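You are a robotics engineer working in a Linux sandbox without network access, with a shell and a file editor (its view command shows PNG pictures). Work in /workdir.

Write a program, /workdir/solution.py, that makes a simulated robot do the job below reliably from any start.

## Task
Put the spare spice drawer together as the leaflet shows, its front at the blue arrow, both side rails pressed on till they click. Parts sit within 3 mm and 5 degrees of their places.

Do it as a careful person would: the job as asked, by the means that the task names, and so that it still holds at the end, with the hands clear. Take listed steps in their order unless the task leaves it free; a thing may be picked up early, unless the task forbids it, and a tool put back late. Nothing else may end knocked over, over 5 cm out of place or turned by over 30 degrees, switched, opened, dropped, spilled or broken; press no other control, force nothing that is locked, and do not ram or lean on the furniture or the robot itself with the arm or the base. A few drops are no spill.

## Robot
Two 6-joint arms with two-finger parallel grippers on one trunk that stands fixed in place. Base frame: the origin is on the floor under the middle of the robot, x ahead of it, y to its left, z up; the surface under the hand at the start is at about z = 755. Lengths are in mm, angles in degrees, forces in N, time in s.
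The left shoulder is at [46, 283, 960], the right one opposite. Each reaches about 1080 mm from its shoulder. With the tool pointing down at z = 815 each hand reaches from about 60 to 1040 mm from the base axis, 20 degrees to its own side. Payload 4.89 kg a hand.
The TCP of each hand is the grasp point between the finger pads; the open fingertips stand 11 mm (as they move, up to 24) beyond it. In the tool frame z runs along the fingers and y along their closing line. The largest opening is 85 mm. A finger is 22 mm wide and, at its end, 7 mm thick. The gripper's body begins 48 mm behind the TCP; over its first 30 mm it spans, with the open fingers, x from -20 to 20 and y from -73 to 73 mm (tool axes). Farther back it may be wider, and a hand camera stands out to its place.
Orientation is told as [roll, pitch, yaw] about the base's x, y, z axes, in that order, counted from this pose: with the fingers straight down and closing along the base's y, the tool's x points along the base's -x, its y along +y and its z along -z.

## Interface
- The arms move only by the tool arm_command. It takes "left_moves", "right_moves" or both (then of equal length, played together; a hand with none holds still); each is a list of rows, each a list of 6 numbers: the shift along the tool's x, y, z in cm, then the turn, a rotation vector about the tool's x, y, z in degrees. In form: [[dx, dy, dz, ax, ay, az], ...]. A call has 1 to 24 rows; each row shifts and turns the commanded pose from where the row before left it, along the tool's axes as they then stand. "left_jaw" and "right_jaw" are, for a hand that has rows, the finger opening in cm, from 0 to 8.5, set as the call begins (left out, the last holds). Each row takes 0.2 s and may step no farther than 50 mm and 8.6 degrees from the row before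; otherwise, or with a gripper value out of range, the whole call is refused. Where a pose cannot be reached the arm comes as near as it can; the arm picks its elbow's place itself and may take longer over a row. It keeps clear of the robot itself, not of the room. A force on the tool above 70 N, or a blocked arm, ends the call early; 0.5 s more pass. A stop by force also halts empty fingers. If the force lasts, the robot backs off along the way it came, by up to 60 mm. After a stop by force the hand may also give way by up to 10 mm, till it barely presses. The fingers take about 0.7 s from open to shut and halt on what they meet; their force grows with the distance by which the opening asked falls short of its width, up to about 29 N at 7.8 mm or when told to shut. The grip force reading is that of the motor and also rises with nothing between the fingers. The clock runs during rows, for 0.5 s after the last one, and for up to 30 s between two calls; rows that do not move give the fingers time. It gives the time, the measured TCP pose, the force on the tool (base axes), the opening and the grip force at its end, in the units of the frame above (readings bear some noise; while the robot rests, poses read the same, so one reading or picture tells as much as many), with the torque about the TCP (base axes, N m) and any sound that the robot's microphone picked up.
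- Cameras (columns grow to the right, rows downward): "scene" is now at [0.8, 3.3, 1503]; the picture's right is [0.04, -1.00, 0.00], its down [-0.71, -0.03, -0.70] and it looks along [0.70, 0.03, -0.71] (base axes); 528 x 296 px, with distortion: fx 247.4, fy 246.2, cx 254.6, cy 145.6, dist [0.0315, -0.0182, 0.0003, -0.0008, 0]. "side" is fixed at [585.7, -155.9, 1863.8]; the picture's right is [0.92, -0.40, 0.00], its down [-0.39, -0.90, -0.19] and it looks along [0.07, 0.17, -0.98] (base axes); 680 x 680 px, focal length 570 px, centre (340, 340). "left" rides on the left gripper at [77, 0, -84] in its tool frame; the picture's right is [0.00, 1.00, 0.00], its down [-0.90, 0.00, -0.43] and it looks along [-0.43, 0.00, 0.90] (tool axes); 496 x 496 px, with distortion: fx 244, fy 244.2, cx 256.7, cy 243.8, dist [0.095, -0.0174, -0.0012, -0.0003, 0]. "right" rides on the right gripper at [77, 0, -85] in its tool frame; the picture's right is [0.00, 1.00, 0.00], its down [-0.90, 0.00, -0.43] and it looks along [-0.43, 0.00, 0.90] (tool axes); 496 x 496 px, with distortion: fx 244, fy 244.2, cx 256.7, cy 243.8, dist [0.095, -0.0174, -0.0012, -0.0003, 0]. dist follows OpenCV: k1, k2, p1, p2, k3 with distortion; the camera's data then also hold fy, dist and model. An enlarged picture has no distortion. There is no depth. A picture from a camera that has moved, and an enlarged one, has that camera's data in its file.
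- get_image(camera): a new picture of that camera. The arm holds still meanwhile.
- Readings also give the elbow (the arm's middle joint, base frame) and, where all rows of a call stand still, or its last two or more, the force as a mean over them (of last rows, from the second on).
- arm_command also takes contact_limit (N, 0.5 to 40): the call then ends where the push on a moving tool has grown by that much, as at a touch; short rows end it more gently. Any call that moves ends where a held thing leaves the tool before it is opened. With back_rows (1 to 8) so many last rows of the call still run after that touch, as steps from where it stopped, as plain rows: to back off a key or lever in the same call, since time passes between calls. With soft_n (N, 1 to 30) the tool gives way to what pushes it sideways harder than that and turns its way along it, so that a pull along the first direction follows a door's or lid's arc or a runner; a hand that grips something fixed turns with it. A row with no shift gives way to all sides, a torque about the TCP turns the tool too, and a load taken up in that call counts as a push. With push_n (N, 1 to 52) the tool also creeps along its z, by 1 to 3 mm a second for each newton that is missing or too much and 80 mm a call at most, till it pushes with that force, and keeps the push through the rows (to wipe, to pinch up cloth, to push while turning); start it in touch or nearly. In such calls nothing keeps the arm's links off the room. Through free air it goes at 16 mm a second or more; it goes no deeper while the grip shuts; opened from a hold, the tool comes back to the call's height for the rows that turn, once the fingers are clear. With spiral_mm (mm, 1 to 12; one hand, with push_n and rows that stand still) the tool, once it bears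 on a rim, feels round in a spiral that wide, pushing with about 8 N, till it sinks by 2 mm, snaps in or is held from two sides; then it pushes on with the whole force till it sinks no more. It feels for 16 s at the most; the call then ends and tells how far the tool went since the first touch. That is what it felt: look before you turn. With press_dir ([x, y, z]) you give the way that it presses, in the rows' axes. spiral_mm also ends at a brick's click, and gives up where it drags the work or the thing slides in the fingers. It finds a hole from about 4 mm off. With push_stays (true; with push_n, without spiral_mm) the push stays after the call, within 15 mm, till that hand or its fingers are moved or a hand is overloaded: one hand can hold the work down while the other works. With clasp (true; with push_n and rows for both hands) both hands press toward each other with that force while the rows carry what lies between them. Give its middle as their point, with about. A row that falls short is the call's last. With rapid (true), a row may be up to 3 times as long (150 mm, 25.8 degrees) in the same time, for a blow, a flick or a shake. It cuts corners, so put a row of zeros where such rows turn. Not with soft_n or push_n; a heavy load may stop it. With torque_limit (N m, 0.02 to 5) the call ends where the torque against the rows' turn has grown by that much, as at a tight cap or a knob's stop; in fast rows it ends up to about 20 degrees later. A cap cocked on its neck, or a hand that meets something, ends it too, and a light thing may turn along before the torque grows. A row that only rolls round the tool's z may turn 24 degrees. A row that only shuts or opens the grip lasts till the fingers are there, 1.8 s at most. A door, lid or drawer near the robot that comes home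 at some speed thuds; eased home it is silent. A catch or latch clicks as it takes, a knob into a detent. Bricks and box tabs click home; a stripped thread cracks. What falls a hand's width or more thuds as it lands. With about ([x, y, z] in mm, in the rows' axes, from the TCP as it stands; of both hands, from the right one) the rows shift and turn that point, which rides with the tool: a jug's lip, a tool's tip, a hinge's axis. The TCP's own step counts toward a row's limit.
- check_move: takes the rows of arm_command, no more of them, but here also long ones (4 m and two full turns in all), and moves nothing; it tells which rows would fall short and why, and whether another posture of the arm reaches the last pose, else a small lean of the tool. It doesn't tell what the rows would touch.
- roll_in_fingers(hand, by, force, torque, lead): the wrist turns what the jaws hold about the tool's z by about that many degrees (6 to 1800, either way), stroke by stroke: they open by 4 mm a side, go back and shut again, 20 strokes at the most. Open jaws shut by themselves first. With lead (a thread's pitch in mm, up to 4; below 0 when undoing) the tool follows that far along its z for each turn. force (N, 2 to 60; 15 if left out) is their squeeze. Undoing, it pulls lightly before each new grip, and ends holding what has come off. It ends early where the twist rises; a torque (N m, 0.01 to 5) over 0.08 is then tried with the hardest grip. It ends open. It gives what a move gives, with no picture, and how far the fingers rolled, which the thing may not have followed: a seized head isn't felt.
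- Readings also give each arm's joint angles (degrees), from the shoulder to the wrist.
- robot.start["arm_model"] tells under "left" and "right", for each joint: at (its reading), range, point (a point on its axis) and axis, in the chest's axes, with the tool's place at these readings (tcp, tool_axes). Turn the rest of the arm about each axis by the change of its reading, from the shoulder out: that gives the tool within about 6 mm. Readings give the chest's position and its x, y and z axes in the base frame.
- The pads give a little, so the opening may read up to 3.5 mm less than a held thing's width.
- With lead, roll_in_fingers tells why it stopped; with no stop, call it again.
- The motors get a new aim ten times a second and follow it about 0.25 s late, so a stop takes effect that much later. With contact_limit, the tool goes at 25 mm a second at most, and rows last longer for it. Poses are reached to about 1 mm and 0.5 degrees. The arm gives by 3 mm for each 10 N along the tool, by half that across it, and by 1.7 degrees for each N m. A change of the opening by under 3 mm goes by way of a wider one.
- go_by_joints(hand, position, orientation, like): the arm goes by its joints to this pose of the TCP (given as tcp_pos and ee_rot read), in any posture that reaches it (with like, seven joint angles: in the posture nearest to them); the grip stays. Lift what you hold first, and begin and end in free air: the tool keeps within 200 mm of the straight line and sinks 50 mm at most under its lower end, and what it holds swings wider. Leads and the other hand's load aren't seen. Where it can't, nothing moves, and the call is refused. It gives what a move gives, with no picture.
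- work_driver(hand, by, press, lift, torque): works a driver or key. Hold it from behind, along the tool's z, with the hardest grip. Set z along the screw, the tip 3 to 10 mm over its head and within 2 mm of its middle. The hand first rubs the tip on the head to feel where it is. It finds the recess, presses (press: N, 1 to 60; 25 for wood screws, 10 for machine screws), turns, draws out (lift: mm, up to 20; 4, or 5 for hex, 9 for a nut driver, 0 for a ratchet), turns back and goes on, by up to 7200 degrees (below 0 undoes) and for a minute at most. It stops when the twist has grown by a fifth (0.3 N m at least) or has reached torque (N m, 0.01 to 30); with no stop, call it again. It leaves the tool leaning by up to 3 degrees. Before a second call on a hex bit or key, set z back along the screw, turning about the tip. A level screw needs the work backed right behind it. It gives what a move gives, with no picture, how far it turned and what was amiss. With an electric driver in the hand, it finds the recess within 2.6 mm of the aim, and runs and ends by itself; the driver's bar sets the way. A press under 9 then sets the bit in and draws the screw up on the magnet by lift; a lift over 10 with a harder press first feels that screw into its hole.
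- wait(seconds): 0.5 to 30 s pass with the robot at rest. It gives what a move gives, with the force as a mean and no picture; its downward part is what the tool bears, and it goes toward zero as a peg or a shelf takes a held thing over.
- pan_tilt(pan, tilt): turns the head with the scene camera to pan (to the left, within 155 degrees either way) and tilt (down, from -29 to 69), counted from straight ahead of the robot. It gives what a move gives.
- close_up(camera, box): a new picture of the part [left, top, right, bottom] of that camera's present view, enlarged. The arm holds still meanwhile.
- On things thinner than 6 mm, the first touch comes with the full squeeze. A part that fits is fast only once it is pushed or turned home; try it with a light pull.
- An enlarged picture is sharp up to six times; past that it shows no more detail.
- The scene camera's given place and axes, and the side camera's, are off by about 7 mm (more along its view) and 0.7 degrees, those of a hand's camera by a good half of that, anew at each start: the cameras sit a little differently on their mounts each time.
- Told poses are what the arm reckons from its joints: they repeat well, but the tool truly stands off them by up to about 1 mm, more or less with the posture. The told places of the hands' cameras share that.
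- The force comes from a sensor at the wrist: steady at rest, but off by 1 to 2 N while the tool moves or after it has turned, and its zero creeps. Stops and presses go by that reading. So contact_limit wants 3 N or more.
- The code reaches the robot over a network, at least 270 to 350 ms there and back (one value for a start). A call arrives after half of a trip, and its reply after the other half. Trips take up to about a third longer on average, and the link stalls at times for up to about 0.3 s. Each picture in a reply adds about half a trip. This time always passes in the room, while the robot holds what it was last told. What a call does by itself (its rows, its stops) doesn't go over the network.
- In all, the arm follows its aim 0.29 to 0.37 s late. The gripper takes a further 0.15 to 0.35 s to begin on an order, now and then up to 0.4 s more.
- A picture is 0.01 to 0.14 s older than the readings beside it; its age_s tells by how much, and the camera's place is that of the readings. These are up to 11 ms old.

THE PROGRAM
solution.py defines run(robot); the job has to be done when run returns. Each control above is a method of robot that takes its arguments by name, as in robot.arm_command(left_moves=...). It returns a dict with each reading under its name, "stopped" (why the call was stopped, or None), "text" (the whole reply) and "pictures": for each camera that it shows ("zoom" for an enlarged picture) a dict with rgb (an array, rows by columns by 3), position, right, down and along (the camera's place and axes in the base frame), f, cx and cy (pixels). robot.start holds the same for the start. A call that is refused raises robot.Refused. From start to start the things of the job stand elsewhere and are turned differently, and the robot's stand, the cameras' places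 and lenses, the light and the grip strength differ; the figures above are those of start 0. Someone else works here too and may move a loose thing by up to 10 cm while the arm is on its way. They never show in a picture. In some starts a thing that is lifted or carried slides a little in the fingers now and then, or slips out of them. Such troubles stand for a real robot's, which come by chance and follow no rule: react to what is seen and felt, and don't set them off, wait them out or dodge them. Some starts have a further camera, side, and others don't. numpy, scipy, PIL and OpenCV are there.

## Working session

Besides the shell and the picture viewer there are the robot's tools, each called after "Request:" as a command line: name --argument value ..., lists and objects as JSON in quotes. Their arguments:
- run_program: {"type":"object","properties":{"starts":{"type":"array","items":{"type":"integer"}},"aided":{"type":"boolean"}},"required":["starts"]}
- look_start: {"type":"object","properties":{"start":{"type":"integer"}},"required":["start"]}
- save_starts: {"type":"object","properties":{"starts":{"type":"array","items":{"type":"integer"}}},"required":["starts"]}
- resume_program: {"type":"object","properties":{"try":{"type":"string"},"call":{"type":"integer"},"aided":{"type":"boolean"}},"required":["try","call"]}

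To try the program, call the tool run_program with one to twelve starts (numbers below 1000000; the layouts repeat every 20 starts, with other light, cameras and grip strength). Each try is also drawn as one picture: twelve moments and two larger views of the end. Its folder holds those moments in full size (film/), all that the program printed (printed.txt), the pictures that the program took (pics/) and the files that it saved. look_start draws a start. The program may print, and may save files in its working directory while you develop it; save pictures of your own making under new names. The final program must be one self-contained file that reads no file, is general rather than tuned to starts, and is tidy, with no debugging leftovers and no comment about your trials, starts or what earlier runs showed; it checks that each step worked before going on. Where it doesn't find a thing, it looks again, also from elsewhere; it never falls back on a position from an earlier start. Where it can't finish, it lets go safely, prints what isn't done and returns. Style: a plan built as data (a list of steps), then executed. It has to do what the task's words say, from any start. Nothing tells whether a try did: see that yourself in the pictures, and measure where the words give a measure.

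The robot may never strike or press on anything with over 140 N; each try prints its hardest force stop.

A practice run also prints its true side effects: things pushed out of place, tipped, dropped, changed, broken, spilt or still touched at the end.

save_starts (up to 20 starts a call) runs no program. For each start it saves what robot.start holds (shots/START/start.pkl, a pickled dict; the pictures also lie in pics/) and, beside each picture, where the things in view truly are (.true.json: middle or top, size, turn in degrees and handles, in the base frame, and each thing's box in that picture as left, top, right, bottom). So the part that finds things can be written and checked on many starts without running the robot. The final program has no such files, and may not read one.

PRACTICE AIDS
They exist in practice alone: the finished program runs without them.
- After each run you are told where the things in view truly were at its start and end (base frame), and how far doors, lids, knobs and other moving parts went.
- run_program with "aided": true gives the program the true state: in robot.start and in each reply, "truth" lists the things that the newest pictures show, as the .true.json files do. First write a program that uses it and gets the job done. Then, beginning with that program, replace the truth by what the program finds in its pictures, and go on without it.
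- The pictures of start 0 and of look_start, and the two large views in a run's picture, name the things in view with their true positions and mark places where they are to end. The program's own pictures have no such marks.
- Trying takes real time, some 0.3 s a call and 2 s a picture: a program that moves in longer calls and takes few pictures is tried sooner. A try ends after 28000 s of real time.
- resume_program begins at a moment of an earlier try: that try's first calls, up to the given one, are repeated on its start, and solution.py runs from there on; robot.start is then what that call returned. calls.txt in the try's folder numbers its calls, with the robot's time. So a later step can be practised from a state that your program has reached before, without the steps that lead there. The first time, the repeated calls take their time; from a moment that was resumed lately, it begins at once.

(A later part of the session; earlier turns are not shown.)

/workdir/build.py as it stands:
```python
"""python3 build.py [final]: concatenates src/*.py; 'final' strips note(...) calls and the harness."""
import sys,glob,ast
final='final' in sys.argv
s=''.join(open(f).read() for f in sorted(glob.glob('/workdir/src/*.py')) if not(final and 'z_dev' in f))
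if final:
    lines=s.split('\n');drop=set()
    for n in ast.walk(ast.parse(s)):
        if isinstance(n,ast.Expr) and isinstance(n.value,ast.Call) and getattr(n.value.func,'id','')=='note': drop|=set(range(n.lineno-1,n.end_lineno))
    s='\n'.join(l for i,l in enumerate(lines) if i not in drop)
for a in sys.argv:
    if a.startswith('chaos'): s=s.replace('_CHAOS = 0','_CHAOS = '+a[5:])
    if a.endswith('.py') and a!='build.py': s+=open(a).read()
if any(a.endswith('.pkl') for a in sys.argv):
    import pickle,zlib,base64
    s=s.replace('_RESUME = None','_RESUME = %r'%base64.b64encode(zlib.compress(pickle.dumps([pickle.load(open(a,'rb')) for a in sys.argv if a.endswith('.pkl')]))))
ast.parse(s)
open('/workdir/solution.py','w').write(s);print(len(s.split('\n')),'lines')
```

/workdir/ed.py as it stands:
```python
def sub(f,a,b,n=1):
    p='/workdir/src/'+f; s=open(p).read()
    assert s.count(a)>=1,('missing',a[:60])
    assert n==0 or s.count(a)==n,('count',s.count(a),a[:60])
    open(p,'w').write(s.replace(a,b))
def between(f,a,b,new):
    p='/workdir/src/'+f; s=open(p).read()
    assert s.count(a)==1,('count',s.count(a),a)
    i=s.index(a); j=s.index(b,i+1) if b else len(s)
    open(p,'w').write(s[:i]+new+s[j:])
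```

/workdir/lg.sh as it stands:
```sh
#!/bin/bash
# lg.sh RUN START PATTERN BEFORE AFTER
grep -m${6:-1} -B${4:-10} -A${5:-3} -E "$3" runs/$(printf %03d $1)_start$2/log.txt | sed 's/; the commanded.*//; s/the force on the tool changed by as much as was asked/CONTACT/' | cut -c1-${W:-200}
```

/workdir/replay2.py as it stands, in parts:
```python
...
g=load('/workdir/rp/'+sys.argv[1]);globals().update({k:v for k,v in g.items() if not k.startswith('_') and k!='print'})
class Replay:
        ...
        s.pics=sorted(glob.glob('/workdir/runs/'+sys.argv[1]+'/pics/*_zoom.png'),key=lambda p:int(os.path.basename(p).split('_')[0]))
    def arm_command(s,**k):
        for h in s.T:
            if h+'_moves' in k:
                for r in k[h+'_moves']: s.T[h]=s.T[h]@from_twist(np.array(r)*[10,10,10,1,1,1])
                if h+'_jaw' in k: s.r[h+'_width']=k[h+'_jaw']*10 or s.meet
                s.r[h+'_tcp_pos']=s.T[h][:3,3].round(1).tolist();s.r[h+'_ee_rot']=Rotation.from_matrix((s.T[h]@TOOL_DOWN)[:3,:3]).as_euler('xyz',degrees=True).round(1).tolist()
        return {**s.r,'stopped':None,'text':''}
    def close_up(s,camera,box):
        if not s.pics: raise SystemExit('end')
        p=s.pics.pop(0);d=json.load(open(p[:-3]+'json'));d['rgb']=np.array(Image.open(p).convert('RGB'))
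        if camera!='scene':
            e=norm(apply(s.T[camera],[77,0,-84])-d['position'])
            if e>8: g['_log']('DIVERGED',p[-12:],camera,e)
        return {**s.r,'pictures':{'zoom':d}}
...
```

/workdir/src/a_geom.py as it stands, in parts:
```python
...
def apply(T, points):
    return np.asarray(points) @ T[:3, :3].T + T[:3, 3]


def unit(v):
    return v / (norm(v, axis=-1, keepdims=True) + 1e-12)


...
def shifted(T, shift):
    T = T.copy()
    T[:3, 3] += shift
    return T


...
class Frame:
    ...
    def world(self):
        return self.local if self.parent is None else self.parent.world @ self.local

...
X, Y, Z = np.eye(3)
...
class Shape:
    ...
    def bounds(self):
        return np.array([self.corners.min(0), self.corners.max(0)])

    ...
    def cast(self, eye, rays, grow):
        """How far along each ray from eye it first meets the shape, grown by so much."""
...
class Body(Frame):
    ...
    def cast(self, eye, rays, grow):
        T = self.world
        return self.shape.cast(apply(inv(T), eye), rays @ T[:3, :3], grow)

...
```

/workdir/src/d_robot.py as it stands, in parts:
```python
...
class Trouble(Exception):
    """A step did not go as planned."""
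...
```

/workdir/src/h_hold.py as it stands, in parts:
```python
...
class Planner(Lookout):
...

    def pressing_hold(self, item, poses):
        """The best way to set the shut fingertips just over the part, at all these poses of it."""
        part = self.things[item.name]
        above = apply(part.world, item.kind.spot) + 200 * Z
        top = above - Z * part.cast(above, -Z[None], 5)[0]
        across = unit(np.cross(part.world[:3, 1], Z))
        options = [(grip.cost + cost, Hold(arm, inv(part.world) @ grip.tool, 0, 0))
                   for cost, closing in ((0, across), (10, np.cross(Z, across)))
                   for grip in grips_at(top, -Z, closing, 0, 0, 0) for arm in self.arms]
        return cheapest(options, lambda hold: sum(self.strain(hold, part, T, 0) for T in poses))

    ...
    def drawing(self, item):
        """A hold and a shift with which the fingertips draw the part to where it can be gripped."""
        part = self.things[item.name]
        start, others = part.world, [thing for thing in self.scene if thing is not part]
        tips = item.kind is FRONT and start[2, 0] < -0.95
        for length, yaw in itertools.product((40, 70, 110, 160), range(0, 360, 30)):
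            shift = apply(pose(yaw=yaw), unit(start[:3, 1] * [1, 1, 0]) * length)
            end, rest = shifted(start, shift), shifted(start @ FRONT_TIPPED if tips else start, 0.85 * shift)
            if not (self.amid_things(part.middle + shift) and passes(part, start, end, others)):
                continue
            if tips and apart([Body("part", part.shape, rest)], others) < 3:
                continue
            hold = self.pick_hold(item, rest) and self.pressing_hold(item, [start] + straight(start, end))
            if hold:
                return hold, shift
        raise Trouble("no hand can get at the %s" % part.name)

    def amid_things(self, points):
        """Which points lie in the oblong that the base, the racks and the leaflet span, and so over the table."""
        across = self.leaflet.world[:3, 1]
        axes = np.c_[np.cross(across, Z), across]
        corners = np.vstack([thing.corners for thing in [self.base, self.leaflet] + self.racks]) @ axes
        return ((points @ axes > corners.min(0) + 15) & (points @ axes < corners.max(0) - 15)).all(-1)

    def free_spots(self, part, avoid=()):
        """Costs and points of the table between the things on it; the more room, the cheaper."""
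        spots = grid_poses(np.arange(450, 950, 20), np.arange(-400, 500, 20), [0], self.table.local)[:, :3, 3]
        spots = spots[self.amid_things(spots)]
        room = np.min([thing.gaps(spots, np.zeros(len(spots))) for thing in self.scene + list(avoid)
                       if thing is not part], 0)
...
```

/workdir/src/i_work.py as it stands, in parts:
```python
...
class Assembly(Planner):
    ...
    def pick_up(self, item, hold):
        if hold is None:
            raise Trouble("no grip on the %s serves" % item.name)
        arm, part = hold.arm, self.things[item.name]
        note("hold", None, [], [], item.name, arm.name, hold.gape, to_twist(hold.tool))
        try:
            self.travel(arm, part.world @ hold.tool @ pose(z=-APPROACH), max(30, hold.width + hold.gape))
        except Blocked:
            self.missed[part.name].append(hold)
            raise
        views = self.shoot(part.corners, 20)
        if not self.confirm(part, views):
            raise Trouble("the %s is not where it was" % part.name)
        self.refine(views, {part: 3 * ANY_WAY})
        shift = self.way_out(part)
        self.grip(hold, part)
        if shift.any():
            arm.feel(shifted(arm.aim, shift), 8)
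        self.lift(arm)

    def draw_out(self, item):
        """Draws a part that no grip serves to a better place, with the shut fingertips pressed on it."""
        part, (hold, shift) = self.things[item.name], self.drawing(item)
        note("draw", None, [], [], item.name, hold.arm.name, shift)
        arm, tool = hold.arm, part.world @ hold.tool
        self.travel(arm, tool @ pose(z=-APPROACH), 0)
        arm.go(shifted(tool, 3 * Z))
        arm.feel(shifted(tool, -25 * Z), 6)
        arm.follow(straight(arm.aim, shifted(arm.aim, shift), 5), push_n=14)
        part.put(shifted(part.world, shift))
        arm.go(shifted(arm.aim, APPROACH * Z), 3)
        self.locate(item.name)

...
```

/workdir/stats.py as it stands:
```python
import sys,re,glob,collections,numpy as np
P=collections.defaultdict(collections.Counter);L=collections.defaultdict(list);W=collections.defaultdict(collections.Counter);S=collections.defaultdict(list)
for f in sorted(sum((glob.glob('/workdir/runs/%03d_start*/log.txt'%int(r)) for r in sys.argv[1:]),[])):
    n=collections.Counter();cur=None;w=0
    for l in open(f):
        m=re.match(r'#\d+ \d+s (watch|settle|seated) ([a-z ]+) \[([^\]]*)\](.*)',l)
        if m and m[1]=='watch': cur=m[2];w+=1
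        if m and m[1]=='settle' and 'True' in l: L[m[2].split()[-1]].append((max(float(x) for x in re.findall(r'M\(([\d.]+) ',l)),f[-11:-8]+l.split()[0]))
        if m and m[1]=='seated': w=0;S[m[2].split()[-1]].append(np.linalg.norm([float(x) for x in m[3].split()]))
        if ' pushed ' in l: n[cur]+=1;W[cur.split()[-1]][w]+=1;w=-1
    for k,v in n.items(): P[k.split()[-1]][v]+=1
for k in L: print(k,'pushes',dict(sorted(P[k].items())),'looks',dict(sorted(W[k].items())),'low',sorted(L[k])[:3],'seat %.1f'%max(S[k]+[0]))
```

```bash
cd /workdir && sed -n 30,50p runs/026_start134/calls.txt | tr '\n' ';' | sed 's/arm_command/A/g; s/close_up/P/g'; python3 - <<'EOF'
s=open('/workdir/replay2.py').read()
s=s.replace("        for h in s.T:\n            if h+'_moves' in k:\n","        for h in s.T:\n            if h+'_moves' in k:\n                if 'drop%d'%(g['_LOG']['call']+1) in sys.argv: s.r[h+'_width']=0\n")
open('/workdir/replay2.py','w').write(s)
EOF
cat > e.py <<'EOF'
from ed import *
sub('h_hold.py','''    def pressing_hold(self, item, poses):
        """The best way to set the shut fingertips just over the part, at all these poses of it."""
        part = self.things[item.name]
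        above = apply(part.world, item.kind.spot) + 200 * Z
        top = above - Z * part.cast(above, -Z[None], 5)[0]
''','''    def pressing_hold(self, item, poses, top=None):
        """The best way to set the shut fingertips just over the part, or that point of it, at all these poses."""
        part = self.things[item.name]
        if top is None:
            above = apply(part.world, item.kind.spot) + 200 * Z
            top = above - Z * part.cast(above, -Z[None], 5)[0]
''')
sub('h_hold.py','''                return hold, shift
        raise Trouble("no hand can get at the %s" % part.name)
''','''                return hold, shift
        return None

    def raising(self, item):
        """A hold and a shift with which the fingertips draw a leaning part upright by its upper edge."""
        part = self.things[item.name]
        face = part.world[:3, 0] * np.sign(part.world[2, 0])
        edges = apply(part.world, np.unique(part.shape.corners * [1, 0, 1], axis=0))
        top = edges[edges[:, 2].argmax()] + 5 * Z
        shift = unit(face * [1, 1, 0]) * np.ptp(part.shape.bounds[:, 2]) * face[2]
        hold = 0.15 < face[2] < 0.9 and self.pressing_hold(item, [part.world, shifted(part.world, shift)], top)
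        if not hold:
            raise Trouble("no hand can get at the %s" % part.name)
        return hold, shift
''')
sub('i_work.py','self.things[item.name], self.drawing(item)\n','self.things[item.name], self.drawing(item) or self.raising(item)\n')
EOF
python3 e.py; grep -n "def corners" -A4 src/a_geom.py | head -14; grep -n "self.corners" src/a_geom.py
```

```text
30 139.7 s P;31 140.3 s P;32 148.4 s A;33 148.8 s P;34 149.4 s P;35 151.6 s A;36 154.8 s A;37 157.1 s A;38 160.7 s A;39 164.2 s A;40 170.4 s A;41 170.8 s P;42 172.8 s P;43 177.1 s A;44 177.4 s P;45 181.8 s A;46 182.2 s P;47 212.7 s P;48 213.3 s P;49 213.9 s P;50 247.8 s A;140:    def corners(self):
141-        """Points that span the shape."""
142-        points = [list(itertools.product(*b[:3])) for b in self.boxes]
143-        points += [circle(end, unit(r.end - r.start), r.radius, 8).points for r in self.rods for end in r[:2]]
144-        return np.vstack(points)
--
265:    def corners(self):
266-        return apply(self.world, self.shape.corners)
267-
268-    @property
269-    def middle(self):
148:        return np.array([self.corners.min(0), self.corners.max(0)])
```

Request:
save_starts --starts '[134]'

```text
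shots/134: start.pkl, pics/000_scene.true.json, pics/000_right.true.json, pics/000_left.true.json, pics/000_side.true.json
```

```bash
cd /workdir && cat > e.py <<'EOF'
from ed import *
between('h_hold.py','    def raising(self, item):','    def amid_things','''    def raising(self, item):
        """A hold and a shift with which the fingertips draw a leaning panel upright by its upper edge."""
        part = self.things[item.name]
        face = part.world[:3, 0] * np.sign(part.world[2, 0])
        if not item.kind.round and 0.15 < face[2] < 0.9:
            ahead = unit(face * [1, 1, 0])
            top = max(apply(part.world, part.shape.corners * [1, 0, 1]), key=lambda point: point[2])
            shift = ahead * face[2] * np.ptp(part.shape.bounds[:, 2])
            hold = self.pressing_hold(item, [part.world, shifted(part.world, shift)], top + 3 * ahead + 5 * Z)
            if hold:
                return hold, shift
        raise Trouble("no hand can get at the %s" % part.name)

''')
sub('h_hold.py','draw the part to where it can be gripped."""','draw the part to where it can be gripped, or None."""')
EOF
python3 e.py; timeout 570 python3 replay2.py 026_start134 134 drop39; ls rp/026_start134/*.pkl; grep -v "^  c" rp/026_start134/log.txt | tail -8 | cut -c1-150
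```

```text
While trying to fit the back panel: the part has left the left hand
rp/026_start134/case030_discover.pkl
rp/026_start134/case036_confirm.pkl
rp/026_start134/case037_discover.pkl
rp/026_start134/case043_confirm.pkl
rp/026_start134/case044_discover.pkl
rp/026_start134/case047_confirm.pkl
rp/026_start134/state039.pkl
DIVERGED 089_zoom.png right 805.87
#42 394s settle back panel [820.59 141.31 752.59 -3.48 -34.47 -174.29] False M(0.07 0.04) M(0.18 0.04) M(0.12 0.06) M(0.15 0.05)
#43 400s settle back panel [806.06 -5.60 758.91 2.34 2.05 -16.09] False M(0.14 0.07) M(0.14 0.05) M(0.16 0.06) M(0.14 0.03)
#44 491s settle back panel [862.24 147.20 760.53 0.66 -32.11 -177.45] True M(0.07 0.02) M(0.53 0.24) M(0.51 0.24) M(0.53 0.24) M(0.53 0.24) M(0.52 0.2
#45 491s doubt -1.88
DIVERGED 090_zoom.png left 865.57
DIVERGED 092_zoom.png right 412.00
#46 503s settle back panel [862.08 147.29 759.98 1.30 -32.52 -178.08] False M(0.42 0.17) M(0.42 0.17) M(0.38 0.25) M(0.37 0.23)end
```

```bash
cd /workdir && mkdir -p st && cp rp/026_start134/state039.pkl st/134_039.pkl && grep -E "draw " rp/026_start134/log.txt; python3 build.py st/134_039.pkl
```

```text
#34 211s draw back panel left [-29.47 -1.59 0.00]
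#41 386s draw back panel left [-32.78 -1.96 0.00]
2202 lines
```

Request:
resume_program --try "026_start134" --call 39

```text
start 134: the program ran to its end; ended at 461 s after 68 calls; force stops 0; side effects: none; picture: runs/028_start134/film.png
truly, at the start (base frame, mm): drawer base middle [721.0, 21.0, 784.0], turned -107.0 degrees; back panel middle [827.0, 350.0, 790.0], turned -83.0 degrees; drawer front middle [908.0, -267.0, 806.0], turned -92.0 degrees; lengthwise divider middle [775.0, 344.0, 784.0], turned -83.0 degrees; cross divider middle [721.0, 338.0, 784.0], turned -83.0 degrees; cross divider middle [666.0, 332.0, 784.0], turned -83.0 degrees; cross divider middle [611.0, 326.0, 784.0], turned -83.0 degrees; bar handle middle [817.0, -265.0, 793.0], turned -92.0 degrees; label clip middle [573.0, -198.0, 766.0], turned 132.0 degrees; side rail middle [688.0, -261.0, 780.0], turned -2.0 degrees; side rail middle [738.0, -263.0, 780.0], turned -2.0 degrees; panel rack middle [721.0, 338.0, 762.0], turned -83.0 degrees; leaflet middle [976.0, 220.0, 888.0], turned -90.0 degrees; fittings rack middle [803.0, -264.0, 778.0], turned -92.0 degrees
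truly, at the end (base frame, mm): drawer base middle [721.0, 21.0, 784.0], turned -107.0 degrees; back panel middle [804.0, -5.0, 792.0], turned -107.0 degrees; drawer front middle [908.0, -267.0, 806.0], turned -92.0 degrees; lengthwise divider middle [775.0, 344.0, 784.0], turned -83.0 degrees; cross divider middle [721.0, 338.0, 784.0], turned -83.0 degrees; cross divider middle [666.0, 332.0, 784.0], turned -83.0 degrees; cross divider middle [611.0, 326.0, 784.0], turned -83.0 degrees; bar handle middle [817.0, -265.0, 793.0], turned -92.0 degrees; label clip middle [573.0, -198.0, 766.0], turned 132.0 degrees; side rail middle [688.0, -261.0, 780.0], turned -2.0 degrees; side rail middle [738.0, -263.0, 780.0], turned -2.0 degrees; panel rack middle [721.0, 338.0, 762.0], turned -83.0 degrees
While trying to fit: resumed
While trying to fit: the left arm fell short
resumed: True True
```

```bash
cd /workdir && W=190 ./lg.sh 28 134 "draw back" 1 8; grep -E "settle back|hold |relay|draw |seated" runs/028_start134/log.txt | sed -n '4,14p' | cut -c1-110
```

```text
#6 309s doubt -48.54
#7 357s draw back panel left [-29.47 -1.65 0.00]
  c12 t252 L n13 {'jaw': 0.0} [889.6, 150.5, 892.6] [-0.1, 0.0, -86.8] F [-0.5, 0.3, -1.3] w 0.00
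  c13 t254 L n6  [889.8, 150.3, 840.9] [-0.1, 0.0, -86.8] F [0.1, 0.3, -0.5] w 0.00
  c14 t256 L n8 {'contact_limit': 6} [890.1, 150.2, 832.2] [-0.1, 0.0, -86.8] F [0.5, 0.1, 0.8] w 0.00 stopped in row 4 (left hand): CONTACT
  c15 t258 L n8 {'push_n': 14} [861.5, 148.6, 836.5] [0.3, -0.1, -86.8] F [-1.2, 1.7, 15.3] w 0.00
  c16 t263 L n21  [860.0, 148.4, 883.3] [0.0, -0.1, -86.8] F [-0.2, 0.1, -0.6] w 0.00
  c18 t266 L n7 {'jaw': 8.5} [818.1, 247.8, 993.9] [0.3, -27.8, -70.2] F [-1.4, -1.9, 0.4] w 85.10
  c20 t270 R n11 {'jaw': 8.5} [818.2, 50.9, 993.0] [0.5, -28.1, 69.5] F [1.4, -4.4, -4.6] w 85.10
#8 428s settle back panel [865.66 149.15 814.52 -177.94 -8.96 -177.98] False M(0.28 0.03) M(0.42 0.07) M(0.27 0.05) M(0.26 0.07)
#7 357s draw back panel left [-29.47 -1.65 0.00]
#8 428s settle back panel [865.66 149.15 814.52 -177.94 -8.96 -177.98] False M(0.28 0.03) M(0.42 0.07) M(0.27 
#9 433s settle back panel [804.52 -8.32 760.40 -0.79 2.89 -17.40] False M(0.21 0.11) M(0.11 0.08) M(0.19 0.10)
#10 514s settle back panel [865.80 149.67 754.50 0.06 -0.39 -176.78] True M(0.09 0.05) M(0.67 0.41) M(0.68 0.3
#12 561s settle back panel [865.94 149.20 813.22 -179.91 -0.25 -176.92] True M(0.65 0.33) M(0.65 0.33) M(0.65 
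#14 578s hold back panel left 18 [0.00 26.00 3.52 0.00 0.00 90.00]
#15 617s settle back panel [866.22 149.13 813.04 -179.86 0.16 -176.87] True M(0.83 0.49) M(0.83 0.49) M(0.83 0
#17 650s relay back panel left [-0.00 26.00 3.52 0.00 0.00 90.00] [-2.50 -8.69 49.82 -98.86 98.86 44.01] [608.
#18 710s settle back panel [-24.77 0.10 -2.57 -0.11 -0.08 -89.68] True M(0.79 0.45) M(0.79 0.47) M(0.79 0.46) 
#20 795s settle back panel [30.16 -2.58 40.58 132.19 0.06 -90.67] True M(0.82 0.57)
#24 808s settle back panel [30.11 -3.13 40.38 132.31 0.11 -90.65] True M(0.83 0.56)
```

```bash
cd /workdir && grep -m1 -B4 -A4 "PRINT.*fell short" runs/028_start134/log.txt | cut -c1-420
```

```text
PRINT While trying to fit: resumed
  c1 t170 L n24 {'jaw': 8.5} [427.3, 544.0, 1062.9] [0.1, 0.0, 3.0] F [-2.5, -3.5, 1.0] w 85.10
PRINT While trying to fit: the left arm fell short
  c2 t172 L n3 {'jaw': 8.5} [449.5, 520.9, 1059.8] [0.1, 0.0, 0.0] F [-2.4, -2.8, 1.0] w 85.10
#1 159s settle base [721.06 20.73 754.93 -0.00 0.00 -17.47] True M(0.70 0.48) M(0.70 0.48) M(0.70 0.48) M(0.37 0.18)
  c5 t181 L n15 {'jaw': 8.5} [769.7, 80.4, 1013.5] [0.0, -12.7, -35.2] F [-2.4, -1.6, 0.6] w 85.10
  c7 t186 R n14 {'jaw': 8.5} [640.1, -62.6, 994.0] [0.6, -42.8, 34.6] F [1.9, -2.5, -3.3] w 85.10
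```

```bash
cd /workdir && cat > e.py <<'EOF'
from ed import *
sub('i_work.py','''        except Blocked:
            self.missed[part.name].append(hold)
''','''        except Trouble:
            self.missed[part.name].append(hold)
''')
EOF
python3 e.py; cp -r src old/src_029
python3 build.py chaos3
```

```text
2202 lines
```

Request:
run_program --starts '[31,32,33,34,35,36,37,38,40,42,47,48]' --aided true

```text
start 31: the program ran to its end; ended at 1801 s after 530 calls; force stops 0; side effects: none; picture: runs/029_start31/film.png
truly, at the start (base frame, mm): drawer base middle [642.0, 89.0, 784.0], turned 8.0 degrees; back panel middle [761.0, 398.0, 790.0], turned -88.0 degrees; drawer front middle [836.0, -247.0, 806.0], turned -115.0 degrees; lengthwise divider middle [709.0, 396.0, 784.0], turned -88.0 degrees; cross divider middle [654.0, 394.0, 784.0], turned -88.0 degrees; cross divider middle [599.0, 393.0, 784.0], turned -88.0 degrees; cross divider middle [544.0, 391.0, 784.0], turned -88.0 degrees; bar handle middle [754.0, -208.0, 793.0], turned -115.0 degrees; label clip middle [843.0, 9.0, 766.0], turned -41.0 degrees; side rail middle [637.0, -153.0, 780.0], turned -25.0 degrees; side rail middle [682.0, -175.0, 780.0], turned -25.0 degrees; panel rack middle [654.0, 394.0, 762.0], turned -88.0 degrees; fittings rack middle [741.0, -202.0, 778.0], turned -115.0 degrees; leaflet middle [919.0, 295.0, 888.0], turned -93.0 degrees
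truly, at the end (base frame, mm): drawer base middle [642.0, 89.0, 784.0], turned 8.0 degrees; back panel middle [629.0, 176.0, 792.0], turned 8.0 degrees; drawer front middle [656.0, -9.0, 801.0], turned 8.0 degrees; lengthwise divider middle [642.0, 89.0, 786.0], turned -82.0 degrees; cross divider middle [648.0, 46.0, 786.0], turned 8.0 degrees; cross divider middle [642.0, 89.0, 786.0], turned 8.0 degrees; cross divider middle [636.0, 131.0, 786.0], turned 8.0 degrees; bar handle middle [506.0, -104.0, 763.0], turned -167.0 degrees; label clip middle [843.0, 9.0, 766.0], turned -41.0 degrees; side rail middle [539.0, 75.0, 823.0], turned 8.0 degrees; side rail middle [714.0, -197.0, 776.0], turned 163.0 degrees; panel rack middle [653.0, 394.0, 762.0], turned -88.0 degrees
While trying to fit the back panel: the part has left the left hand
While trying to fit the rear cross divider: the part has left the left hand
While trying to fit the right side rail: the part has left the right hand
While trying to fit the right side rail: the right side rail does not lie as it seemed to
While trying to fit the right side rail: the right arm fell short
While trying to fit the right side rail: the left arm fell short
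While trying to fit the right side rail: the left arm fell short
While trying to fit the right side rail: the right side rail is not where it was
While trying to fit the right side rail: the left arm fell short
While trying to fit the right side rail: the left arm fell short
Not done: fit the right side rail; fit the bar handle; fit the label clip; look the drawer over; make sure that the back panel is still home; make sure that the drawer front is still home; make sure that the lengthwise divider is still home; make sure that the rear cross divider is still home; make sure that the middle cross divider is still home; make sure that the front cross divider is still home; make sure that the left side rail is still home

start 32: the program ran to its end; ended at 517 s after 166 calls; force stops 0; side effects: none; picture: runs/029_start32/film.png
truly, at the start (base frame, mm): drawer base middle [724.0, 22.0, 784.0], turned -85.0 degrees; back panel middle [797.0, 309.0, 790.0], turned -116.0 degrees; drawer front middle [882.0, -284.0, 806.0], turned -85.0 degrees; lengthwise divider middle [750.0, 332.0, 784.0], turned -116.0 degrees; cross divider middle [700.0, 356.0, 784.0], turned -116.0 degrees; cross divider middle [651.0, 380.0, 784.0], turned -116.0 degrees; cross divider middle [601.0, 404.0, 784.0], turned -116.0 degrees; bar handle middle [792.0, -291.0, 793.0], turned -85.0 degrees; label clip middle [570.0, -33.0, 766.0], turned -147.0 degrees; side rail middle [663.0, -303.0, 780.0], turned 5.0 degrees; side rail middle [713.0, -298.0, 780.0], turned 5.0 degrees; panel rack middle [700.0, 356.0, 762.0], turned -116.0 degrees; fittings rack middle [778.0, -293.0, 778.0], turned -85.0 degrees; leaflet middle [976.0, 270.0, 888.0], turned -90.0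 degrees
truly, at the end (base frame, mm): drawer base middle [724.0, 21.0, 784.0], turned -85.0 degrees; back panel middle [812.0, 28.0, 792.0], turned -85.0 degrees; drawer front middle [567.0, 40.0, 773.0], turned -83.0 degrees; lengthwise divider middle [750.0, 332.0, 784.0], turned -116.0 degrees; cross divider middle [700.0, 356.0, 784.0], turned -116.0 degrees; cross divider middle [651.0, 380.0, 784.0], turned -116.0 degrees; cross divider middle [601.0, 404.0, 784.0], turned -116.0 degrees; bar handle middle [792.0, -291.0, 793.0], turned -85.0 degrees; label clip middle [570.0, -180.0, 766.0], turned -147.0 degrees; side rail middle [663.0, -303.0, 780.0], turned 5.0 degrees; side rail middle [713.0, -298.0, 780.0], turned 5.0 degrees; panel rack middle [700.0, 356.0, 762.0], turned -116.0 degrees
While trying to fit the drawer front: the part has left the right hand
While trying to fit the drawer front: the fingers did not close on the drawer front as they should
While trying to fit the drawer front: the fingers did not close on the drawer front as they should
While trying to fit the drawer front: the fingers did not close on the drawer front as they should
While trying to fit the drawer front: the fingers did not close on the drawer front as they should
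Not done: fit the drawer front; fit the lengthwise divider; fit the rear cross divider; fit the middle cross divider; fit the front cross divider; fit the left side rail; fit the right side rail; fit the bar handle; fit the label clip; look the drawer over; make sure that the back panel is still home

start 33: the program ran to its end; ended at 1243 s after 444 calls; force stops 0; side effects: none; picture: runs/029_start33/film.png
truly, at the start (base frame, mm): drawer base middle [712.0, -13.0, 784.0], turned 21.0 degrees; back panel middle [806.0, 257.0, 790.0], turned -108.0 degrees; drawer front middle [788.0, -320.0, 806.0], turned -91.0 degrees; lengthwise divider middle [756.0, 273.0, 784.0], turned -108.0 degrees; cross divider middle [704.0, 290.0, 784.0], turned -108.0 degrees; cross divider middle [651.0, 307.0, 784.0], turned -108.0 degrees; cross divider middle [599.0, 325.0, 784.0], turned -108.0 degrees; bar handle middle [697.0, -318.0, 793.0], turned -91.0 degrees; label clip middle [904.0, -313.0, 766.0], turned -8.0 degrees; side rail middle [568.0, -315.0, 780.0], turned -1.0 degrees; side rail middle [618.0, -316.0, 780.0], turned -1.0 degrees; panel rack middle [704.0, 290.0, 762.0], turned -108.0 degrees; fittings rack middle [683.0, -318.0, 778.0], turned -91.0 degrees; leaflet middle [972.0, 224.0, 888.0], turned -91.0 degrees
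truly, at the end (base frame, mm): drawer base middle [712.0, -13.0, 784.0], turned 21.0 degrees; back panel middle [680.0, 74.0, 792.0], turned 21.0 degrees; drawer front middle [747.0, -106.0, 801.0], turned 21.0 degrees; lengthwise divider middle [712.0, -13.0, 786.0], turned -69.0 degrees; cross divider middle [728.0, -53.0, 786.0], turned -159.0 degrees; cross divider middle [712.0, -13.0, 786.0], turned -159.0 degrees; cross divider middle [697.0, 27.0, 786.0], turned -159.0 degrees; bar handle middle [757.0, -131.0, 827.0], turned 21.0 degrees; label clip middle [751.0, -116.0, 836.0], turned 21.0 degrees; side rail middle [615.0, -50.0, 822.0], turned 21.0 degrees; side rail middle [809.0, 24.0, 822.0], turned 21.0 degrees; fittings rack middle [683.0, -318.0, 778.0], turned -91.0 degrees
While trying to fit the back panel: the part has left the left hand
While trying to fit the lengthwise divider: the part has left the left hand
While trying to fit the bar handle: the part has left the right hand
While trying to fit the bar handle: the left arm finds no clear way
While trying to fit the bar handle: the left arm finds no clear way
While trying to fit the label clip: the label clip does not lie as it seemed to
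The drawer is put together.

start 34: the program ran to its end; ended at 390 s after 108 calls; force stops 0; side effects: none; picture: runs/029_start34/film.png
truly, at the start (base frame, mm): drawer base middle [721.0, 21.0, 784.0], turned -107.0 degrees; back panel middle [827.0, 350.0, 790.0], turned -83.0 degrees; drawer front middle [908.0, -267.0, 806.0], turned -92.0 degrees; lengthwise divider middle [775.0, 344.0, 784.0], turned -83.0 degrees; cross divider middle [721.0, 338.0, 784.0], turned -83.0 degrees; cross divider middle [666.0, 332.0, 784.0], turned -83.0 degrees; cross divider middle [611.0, 326.0, 784.0], turned -83.0 degrees; bar handle middle [817.0, -265.0, 793.0], turned -92.0 degrees; label clip middle [573.0, -198.0, 766.0], turned 132.0 degrees; side rail middle [688.0, -261.0, 780.0], turned -2.0 degrees; side rail middle [738.0, -263.0, 780.0], turned -2.0 degrees; panel rack middle [721.0, 338.0, 762.0], turned -83.0 degrees; fittings rack middle [803.0, -264.0, 778.0], turned -92.0 degrees; leaflet middle [976.0, 220.0, 888.0], turned -90.0 degrees
truly, at the end (base frame, mm): drawer base middle [721.0, 21.0, 784.0], turned -107.0 degrees; back panel middle [593.0, -131.0, 852.0], turned 107.0 degrees; drawer front middle [908.0, -267.0, 806.0], turned -93.0 degrees; lengthwise divider middle [775.0, 344.0, 784.0], turned -83.0 degrees; cross divider middle [721.0, 338.0, 784.0], turned -83.0 degrees; cross divider middle [666.0, 332.0, 784.0], turned -83.0 degrees; cross divider middle [611.0, 326.0, 784.0], turned -83.0 degrees; bar handle middle [817.0, -262.0, 793.0], turned -93.0 degrees; label clip middle [573.0, -198.0, 766.0], turned 132.0 degrees; side rail middle [709.0, -262.0, 787.0], turned -18.0 degrees; side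 rail middle [739.0, -259.0, 780.0], turned -3.0 degrees; fittings rack middle [803.0, -262.0, 778.0], turned -93.0 degrees; panel rack middle [721.0, 338.0, 762.0], turned -83.0 degrees
While trying to fit the back panel: the part has left the left hand
While trying to fit the back panel: stopped in row 13 (right hand): the arm was blocked (forearm on something outside); the commanded pose is now the measured one
While trying to fit the back panel: stopped in row 13 (right hand): the arm was blocked (forearm on something outside); the commanded pose is now the measured one
While trying to fit the back panel: the right arm finds no clear way
While trying to fit the back panel: the right arm finds no clear way
While trying to fit the back panel: the right arm finds no clear way
While trying to fit the back panel: the right arm finds no clear way
While trying to take the hands away: the right arm finds no clear way
While trying to take the hands away: the right arm finds no clear way
While trying to take the hands away: the right arm finds no clear way
While trying to take the hands away: the right arm finds no clear way
Not done: fit the back panel; fit the drawer front; fit the lengthwise divider; fit the rear cross divider; fit the middle cross divider; fit the front cross divider; fit the left side rail; fit the right side rail; fit the bar handle; fit the label clip; look the drawer over

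start 35: the program ran to its end; ended at 1259 s after 429 calls; force stops 0; side effects: none; picture: runs/029_start35/film.png
truly, at the start (base frame, mm): drawer base middle [697.0, 7.0, 784.0], turned -96.0 degrees; back panel middle [764.0, 269.0, 790.0], turned -88.0 degrees; drawer front middle [872.0, -310.0, 806.0], turned -99.0 degrees; lengthwise divider middle [711.0, 268.0, 784.0], turned -88.0 degrees; cross divider middle [656.0, 266.0, 784.0], turned -88.0 degrees; cross divider middle [601.0, 265.0, 784.0], turned -88.0 degrees; cross divider middle [546.0, 263.0, 784.0], turned -88.0 degrees; bar handle middle [782.0, -296.0, 793.0], turned -99.0 degrees; label clip middle [559.0, -158.0, 766.0], turned 170.0 degrees; side rail middle [654.0, -276.0, 780.0], turned -9.0 degrees; side rail middle [704.0, -284.0, 780.0], turned -9.0 degrees; panel rack middle [656.0, 266.0, 762.0], turned -88.0 degrees; fittings rack middle [768.0, -294.0, 778.0], turned -99.0 degrees; leaflet middle [926.0, 230.0, 888.0], turned -89.0 degrees
truly, at the end (base frame, mm): drawer base middle [696.0, 7.0, 784.0], turned -96.0 degrees; back panel middle [783.0, -3.0, 792.0], turned -96.0 degrees; drawer front middle [598.0, 18.0, 801.0], turned -96.0 degrees; lengthwise divider middle [696.0, 7.0, 786.0], turned -6.0 degrees; cross divider middle [653.0, 11.0, 786.0], turned -96.0 degrees; cross divider middle [696.0, 7.0, 786.0], turned -96.0 degrees; cross divider middle [738.0, 2.0, 786.0], turned -96.0 degrees; bar handle middle [571.0, 21.0, 827.0], turned -96.0 degrees; label clip middle [587.0, 19.0, 836.0], turned -96.0 degrees; side rail middle [708.0, 110.0, 822.0], turned 84.0 degrees; side rail middle [685.0, -96.0, 822.0], turned 84.0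 degrees; panel rack middle [656.0, 266.0, 762.0], turned -88.0 degrees
While trying to fit the lengthwise divider: the part has left the left hand
While trying to fit the front cross divider: the part has left the left hand
While trying to fit the left side rail: the part has left the right hand
The drawer is put together.

start 36: the program ran to its end; ended at 1084 s after 436 calls; force stops 0; side effects: none; picture: runs/029_start36/film.png
truly, at the start (base frame, mm): drawer base middle [678.0, 44.0, 784.0], turned 79.0 degrees; back panel middle [800.0, 306.0, 790.0], turned -98.0 degrees; drawer front middle [790.0, -282.0, 806.0], turned -90.0 degrees; lengthwise divider middle [748.0, 313.0, 784.0], turned -98.0 degrees; cross divider middle [694.0, 321.0, 784.0], turned -98.0 degrees; cross divider middle [639.0, 329.0, 784.0], turned -98.0 degrees; cross divider middle [585.0, 336.0, 784.0], turned -98.0 degrees; bar handle middle [699.0, -282.0, 793.0], turned -90.0 degrees; label clip middle [943.0, -273.0, 766.0], turned 65.0 degrees; side rail middle [570.0, -281.0, 780.0], turned 0.0 degrees; side rail middle [620.0, -282.0, 780.0], turned 0.0 degrees; panel rack middle [694.0, 321.0, 762.0], turned -98.0 degrees; leaflet middle [959.0, 184.0, 888.0], turned -88.0 degrees; fittings rack middle [685.0, -282.0, 778.0], turned -90.0 degrees
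truly, at the end (base frame, mm): drawer base middle [677.0, 44.0, 784.0], turned 79.0 degrees; back panel middle [591.0, 60.0, 792.0], turned 79.0 degrees; drawer front middle [775.0, 26.0, 801.0], turned 79.0 degrees; lengthwise divider middle [677.0, 44.0, 786.0], turned -11.0 degrees; cross divider middle [720.0, 35.0, 786.0], turned -101.0 degrees; cross divider middle [677.0, 44.0, 786.0], turned -101.0 degrees; cross divider middle [635.0, 52.0, 786.0], turned -101.0 degrees; bar handle middle [801.0, 21.0, 827.0], turned 79.0 degrees; label clip middle [786.0, 24.0, 836.0], turned 79.0 degrees; side rail middle [658.0, -58.0, 822.0], turned -101.0 degrees; side rail middle [697.0, 146.0, 822.0], turned -101.0 degrees; panel rack middle [708.0, 320.0, 762.0], turned -99.0 degrees; fittings rack middle [685.0, -282.0, 778.0], turned -90.0 degrees
While trying to fit the lengthwise divider: the part has left the left hand
While trying to fit the lengthwise divider: the fingers did not close on the lengthwise divider as they should
While trying to fit the lengthwise divider: the fingers did not close on the lengthwise divider as they should
While trying to fit the rear cross divider: the rear cross divider does not lie as it seemed to
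While trying to fit the middle cross divider: the middle cross divider does not lie as it seemed to
While trying to fit the front cross divider: the front cross divider does not lie as it seemed to
The drawer is put together.

start 37: the program ran to its end; ended at 1309 s after 444 calls; force stops 0; side effects: none; picture: runs/029_start37/film.png
truly, at the start (base frame, mm): drawer base middle [676.0, -8.0, 784.0], turned 85.0 degrees; back panel middle [756.0, 249.0, 790.0], turned -90.0 degrees; drawer front middle [850.0, -319.0, 806.0], turned -74.0 degrees; lengthwise divider middle [704.0, 248.0, 784.0], turned -90.0 degrees; cross divider middle [649.0, 248.0, 784.0], turned -90.0 degrees; cross divider middle [594.0, 247.0, 784.0], turned -90.0 degrees; cross divider middle [539.0, 247.0, 784.0], turned -90.0 degrees; bar handle middle [763.0, -344.0, 793.0], turned -74.0 degrees; label clip middle [653.0, -183.0, 766.0], turned 38.0 degrees; side rail middle [639.0, -381.0, 780.0], turned 16.0 degrees; side rail middle [687.0, -367.0, 780.0], turned 16.0 degrees; panel rack middle [649.0, 248.0, 762.0], turned -90.0 degrees; leaflet middle [915.0, 67.0, 888.0], turned -86.0 degrees; fittings rack middle [750.0, -348.0, 778.0], turned -74.0 degrees
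truly, at the end (base frame, mm): drawer base middle [675.0, -8.0, 784.0], turned 85.0 degrees; back panel middle [588.0, -1.0, 792.0], turned 85.0 degrees; drawer front middle [774.0, -17.0, 801.0], turned 85.0 degrees; lengthwise divider middle [675.0, -8.0, 786.0], turned -5.0 degrees; cross divider middle [718.0, -12.0, 786.0], turned -95.0 degrees; cross divider middle [675.0, -8.0, 786.0], turned -95.0 degrees; cross divider middle [632.0, -4.0, 786.0], turned -95.0 degrees; bar handle middle [800.0, -19.0, 827.0], turned 85.0 degrees; label clip middle [785.0, -18.0, 836.0], turned 85.0 degrees; side rail middle [666.0, -111.0, 822.0], turned -95.0 degrees; side rail middle [684.0, 96.0, 822.0], turned -95.0 degrees; panel rack middle [649.0, 248.0, 762.0], turned -90.0 degrees; fittings rack middle [750.0, -349.0, 778.0], turned -74.0 degrees
While trying to fit the lengthwise divider: the part has left the left hand
While trying to fit the left side rail: the part has left the right hand
While trying to fit the right side rail: the part has left the right hand
While trying to fit the label clip: the label clip is not where it was
The drawer is put together.

start 38: the program ran to its end; ended at 953 s after 416 calls; force stops 0; side effects: none; picture: runs/029_start38/film.png
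truly, at the start (base frame, mm): drawer base middle [724.0, -52.0, 784.0], turned -93.0 degrees; back panel middle [817.0, 201.0, 790.0], turned -89.0 degrees; drawer front middle [808.0, -389.0, 806.0], turned -101.0 degrees; lengthwise divider middle [765.0, 200.0, 784.0], turned -89.0 degrees; cross divider middle [710.0, 198.0, 784.0], turned -89.0 degrees; cross divider middle [655.0, 197.0, 784.0], turned -89.0 degrees; cross divider middle [600.0, 195.0, 784.0], turned -89.0 degrees; bar handle middle [718.0, -372.0, 793.0], turned -101.0 degrees; label clip middle [575.0, -149.0, 766.0], turned -128.0 degrees; side rail middle [592.0, -348.0, 780.0], turned -11.0 degrees; side rail middle [641.0, -358.0, 780.0], turned -11.0 degrees; fittings rack middle [705.0, -370.0, 778.0], turned -101.0 degrees; panel rack middle [710.0, 198.0, 762.0], turned -89.0 degrees
truly, at the end (base frame, mm): drawer base middle [724.0, -52.0, 784.0], turned -94.0 degrees; back panel middle [811.0, -58.0, 792.0], turned -93.0 degrees; drawer front middle [625.0, -47.0, 801.0], turned -94.0 degrees; lengthwise divider middle [724.0, -53.0, 786.0], turned -4.0 degrees; cross divider middle [681.0, -50.0, 786.0], turned -94.0 degrees; cross divider middle [723.0, -52.0, 786.0], turned -94.0 degrees; cross divider middle [767.0, -56.0, 786.0], turned -93.0 degrees; bar handle middle [598.0, -45.0, 827.0], turned -94.0 degrees; label clip middle [615.0, -46.0, 836.0], turned -93.0 degrees; side rail middle [730.0, 51.0, 822.0], turned -93.0 degrees; side rail middle [717.0, -156.0, 822.0], turned -93.0 degrees; fittings rack middle [705.0, -370.0, 778.0], turned -101.0 degrees
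While trying to keep the label clip within reach: the part has left the right hand
While trying to fit the middle cross divider: the part has left the left hand
The drawer is put together.

start 40: the program ran to its end; ended at 961 s after 382 calls; force stops 0; side effects: none; picture: runs/029_start40/film.png
truly, at the start (base frame, mm): drawer base middle [709.0, 33.0, 784.0], turned -99.0 degrees; back panel middle [805.0, 331.0, 790.0], turned -93.0 degrees; drawer front middle [789.0, -348.0, 806.0], turned -99.0 degrees; lengthwise divider middle [753.0, 334.0, 784.0], turned -93.0 degrees; cross divider middle [698.0, 337.0, 784.0], turned -93.0 degrees; cross divider middle [643.0, 340.0, 784.0], turned -93.0 degrees; cross divider middle [588.0, 344.0, 784.0], turned -93.0 degrees; bar handle middle [699.0, -334.0, 793.0], turned -99.0 degrees; label clip middle [961.0, -261.0, 766.0], turned -55.0 degrees; side rail middle [572.0, -314.0, 780.0], turned -9.0 degrees; side rail middle [621.0, -322.0, 780.0], turned -9.0 degrees; fittings rack middle [685.0, -332.0, 778.0], turned -99.0 degrees; panel rack middle [698.0, 337.0, 762.0], turned -93.0 degrees; leaflet middle [970.0, 224.0, 888.0], turned -91.0 degrees
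truly, at the end (base frame, mm): drawer base middle [709.0, 33.0, 784.0], turned -99.0 degrees; back panel middle [796.0, 19.0, 792.0], turned -99.0 degrees; drawer front middle [611.0, 48.0, 801.0], turned -99.0 degrees; lengthwise divider middle [710.0, 33.0, 786.0], turned -9.0 degrees; cross divider middle [667.0, 40.0, 786.0], turned -99.0 degrees; cross divider middle [710.0, 33.0, 786.0], turned -99.0 degrees; cross divider middle [752.0, 27.0, 786.0], turned -99.0 degrees; bar handle middle [585.0, 52.0, 827.0], turned -99.0 degrees; label clip middle [601.0, 50.0, 836.0], turned 81.0 degrees; side rail middle [726.0, 136.0, 822.0], turned -99.0 degrees; side rail middle [693.0, -70.0, 822.0], turned 81.0 degrees; fittings rack middle [686.0, -332.0, 778.0], turned -99.0 degrees; panel rack middle [698.0, 337.0, 762.0], turned -93.0 degrees
While trying to fit the lengthwise divider: the part has left the left hand
While trying to fit the middle cross divider: the part has left the left hand
While trying to fit the right side rail: the part has left the right hand
The drawer is put together.

start 42: the program ran to its end; ended at 2181 s after 717 calls; force stops 0; side effects: none; picture: runs/029_start42/film.png
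truly, at the start (base frame, mm): drawer base middle [701.0, 0.0, 784.0], turned -86.0 degrees; back panel middle [754.0, 287.0, 790.0], turned -97.0 degrees; drawer front middle [872.0, -294.0, 806.0], turned -73.0 degrees; lengthwise divider middle [702.0, 293.0, 784.0], turned -97.0 degrees; cross divider middle [648.0, 300.0, 784.0], turned -97.0 degrees; cross divider middle [593.0, 307.0, 784.0], turned -97.0 degrees; cross divider middle [539.0, 314.0, 784.0], turned -97.0 degrees; bar handle middle [785.0, -320.0, 793.0], turned -73.0 degrees; label clip middle [548.0, 117.0, 766.0], turned 112.0 degrees; side rail middle [661.0, -357.0, 780.0], turned 17.0 degrees; side rail middle [709.0, -343.0, 780.0], turned 17.0 degrees; panel rack middle [648.0, 300.0, 762.0], turned -97.0 degrees; leaflet middle [926.0, 198.0, 888.0], turned -91.0 degrees; fittings rack middle [771.0, -324.0, 778.0], turned -73.0 degrees
truly, at the end (base frame, mm): drawer base middle [701.0, 0.0, 784.0], turned -86.0 degrees; back panel middle [789.0, 6.0, 792.0], turned -86.0 degrees; drawer front middle [602.0, -6.0, 801.0], turned -86.0 degrees; lengthwise divider middle [701.0, 0.0, 786.0], turned -176.0 degrees; cross divider middle [658.0, -3.0, 786.0], turned -86.0 degrees; cross divider middle [701.0, 0.0, 786.0], turned -86.0 degrees; cross divider middle [744.0, 3.0, 786.0], turned 94.0 degrees; bar handle middle [576.0, -8.0, 827.0], turned -86.0 degrees; label clip middle [592.0, -6.0, 836.0], turned 94.0 degrees; side rail middle [694.0, 104.0, 822.0], turned -86.0 degrees; side rail middle [708.0, -104.0, 822.0], turned 94.0 degrees; panel rack middle [648.0, 300.0, 762.0], turned -97.0 degrees
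While trying to fit the back panel: the part has left the left hand
While trying to fit the back panel: the part has left the right hand
While trying to fit the drawer front: the part has left the right hand
While trying to fit the lengthwise divider: the lengthwise divider does not lie as it seemed to
While trying to fit the rear cross divider: the part has left the left hand
While trying to fit the rear cross divider: the rear cross divider does not go down into its seat
While trying to fit the middle cross divider: the part has left the left hand
While trying to fit the middle cross divider: the part has left the left hand
While trying to fit the left side rail: the part has left the right hand
While trying to fit the left side rail: the left side rail does not lie as it seemed to
The drawer is put together.

start 47: the program ran to its end; ended at 1445 s after 516 calls; force stops 0; side effects: none; picture: runs/029_start47/film.png
truly, at the start (base frame, mm): drawer base middle [682.0, -9.0, 784.0], turned -175.0 degrees; back panel middle [758.0, 365.0, 790.0], turned -106.0 degrees; drawer front middle [846.0, -320.0, 806.0], turned -105.0 degrees; lengthwise divider middle [708.0, 379.0, 784.0], turned -106.0 degrees; cross divider middle [655.0, 394.0, 784.0], turned -106.0 degrees; cross divider middle [602.0, 409.0, 784.0], turned -106.0 degrees; cross divider middle [549.0, 424.0, 784.0], turned -106.0 degrees; bar handle middle [758.0, -296.0, 793.0], turned -105.0 degrees; label clip middle [518.0, -64.0, 766.0], turned 135.0 degrees; side rail middle [634.0, -262.0, 780.0], turned -15.0 degrees; side rail middle [682.0, -275.0, 780.0], turned -15.0 degrees; panel rack middle [655.0, 394.0, 762.0], turned -106.0 degrees; fittings rack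 middle [745.0, -292.0, 778.0], turned -105.0 degrees; leaflet middle [922.0, 256.0, 888.0], turned -91.0 degrees
truly, at the end (base frame, mm): drawer base middle [682.0, -9.0, 784.0], turned -175.0 degrees; back panel middle [689.0, -96.0, 792.0], turned -175.0 degrees; drawer front middle [674.0, 90.0, 801.0], turned -175.0 degrees; lengthwise divider middle [682.0, -9.0, 786.0], turned -85.0 degrees; cross divider middle [679.0, 34.0, 786.0], turned -175.0 degrees; cross divider middle [682.0, -9.0, 786.0], turned -175.0 degrees; cross divider middle [686.0, -52.0, 786.0], turned -176.0 degrees; bar handle middle [672.0, 116.0, 827.0], turned -175.0 degrees; label clip middle [673.0, 100.0, 836.0], turned 4.0 degrees; side rail middle [786.0, -1.0, 822.0], turned 4.0 degrees; side rail middle [579.0, -17.0, 822.0], turned 5.0 degrees; panel rack middle [655.0, 394.0, 762.0], turned -106.0 degrees
While trying to fit the back panel: the part has left the left hand
While trying to fit the back panel: the back panel is not seen in the fingers
While trying to fit the back panel: the back panel is not seen in the fingers
While trying to fit the back panel: the part has left the right hand
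While trying to fit the lengthwise divider: the part has left the left hand
While trying to fit the rear cross divider: the part has left the left hand
While trying to fit the bar handle: the part has left the right hand
While trying to fit the label clip: the part has left the left hand
The drawer is put together.

start 48: the program ran to its end; ended at 324 s after 74 calls; force stops 0; side effects: none; picture: runs/029_start48/film.png
truly, at the start (base frame, mm): drawer base middle [747.0, 59.0, 784.0], turned -177.0 degrees; back panel middle [838.0, 343.0, 790.0], turned -94.0 degrees; drawer front middle [921.0, -283.0, 806.0], turned -81.0 degrees; lengthwise divider middle [786.0, 347.0, 784.0], turned -94.0 degrees; cross divider middle [731.0, 350.0, 784.0], turned -94.0 degrees; cross divider middle [676.0, 353.0, 784.0], turned -94.0 degrees; cross divider middle [621.0, 357.0, 784.0], turned -94.0 degrees; bar handle middle [831.0, -297.0, 793.0], turned -81.0 degrees; label clip middle [973.0, -50.0, 766.0], turned 60.0 degrees; side rail middle [704.0, -316.0, 780.0], turned 9.0 degrees; side rail middle [753.0, -309.0, 780.0], turned 9.0 degrees; panel rack middle [731.0, 350.0, 762.0], turned -94.0 degrees; fittings rack middle [817.0, -299.0, 778.0], turned -81.0 degrees; leaflet middle [1014.0, 255.0, 888.0], turned -89.0 degrees
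truly, at the end (base frame, mm): drawer base middle [747.0, 59.0, 784.0], turned -177.0 degrees; back panel middle [876.0, 342.0, 772.0], turned -94.0 degrees; drawer front middle [921.0, -283.0, 806.0], turned -81.0 degrees; lengthwise divider middle [786.0, 347.0, 784.0], turned -94.0 degrees; cross divider middle [731.0, 350.0, 784.0], turned -94.0 degrees; cross divider middle [676.0, 353.0, 784.0], turned -94.0 degrees; cross divider middle [621.0, 357.0, 784.0], turned -94.0 degrees; bar handle middle [831.0, -297.0, 793.0], turned -81.0 degrees; label clip middle [973.0, -50.0, 766.0], turned 60.0 degrees; side rail middle [704.0, -316.0, 780.0], turned 9.0 degrees; side rail middle [753.0, -309.0, 780.0], turned 9.0 degrees; panel rack middle [731.0, 350.0, 762.0], turned -94.0 degrees
While trying to fit the back panel: the part has left the left hand
While trying to fit the back panel: no hand can get at the back panel
While trying to fit the back panel: no hand can get at the back panel
While trying to fit the back panel: no hand can get at the back panel
While trying to fit the back panel: no hand can get at the back panel
Not done: fit the back panel; fit the drawer front; fit the lengthwise divider; fit the rear cross divider; fit the middle cross divider; fit the front cross divider; fit the left side rail; fit the right side rail; fit the bar handle; fit the label clip; look the drawer over
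```

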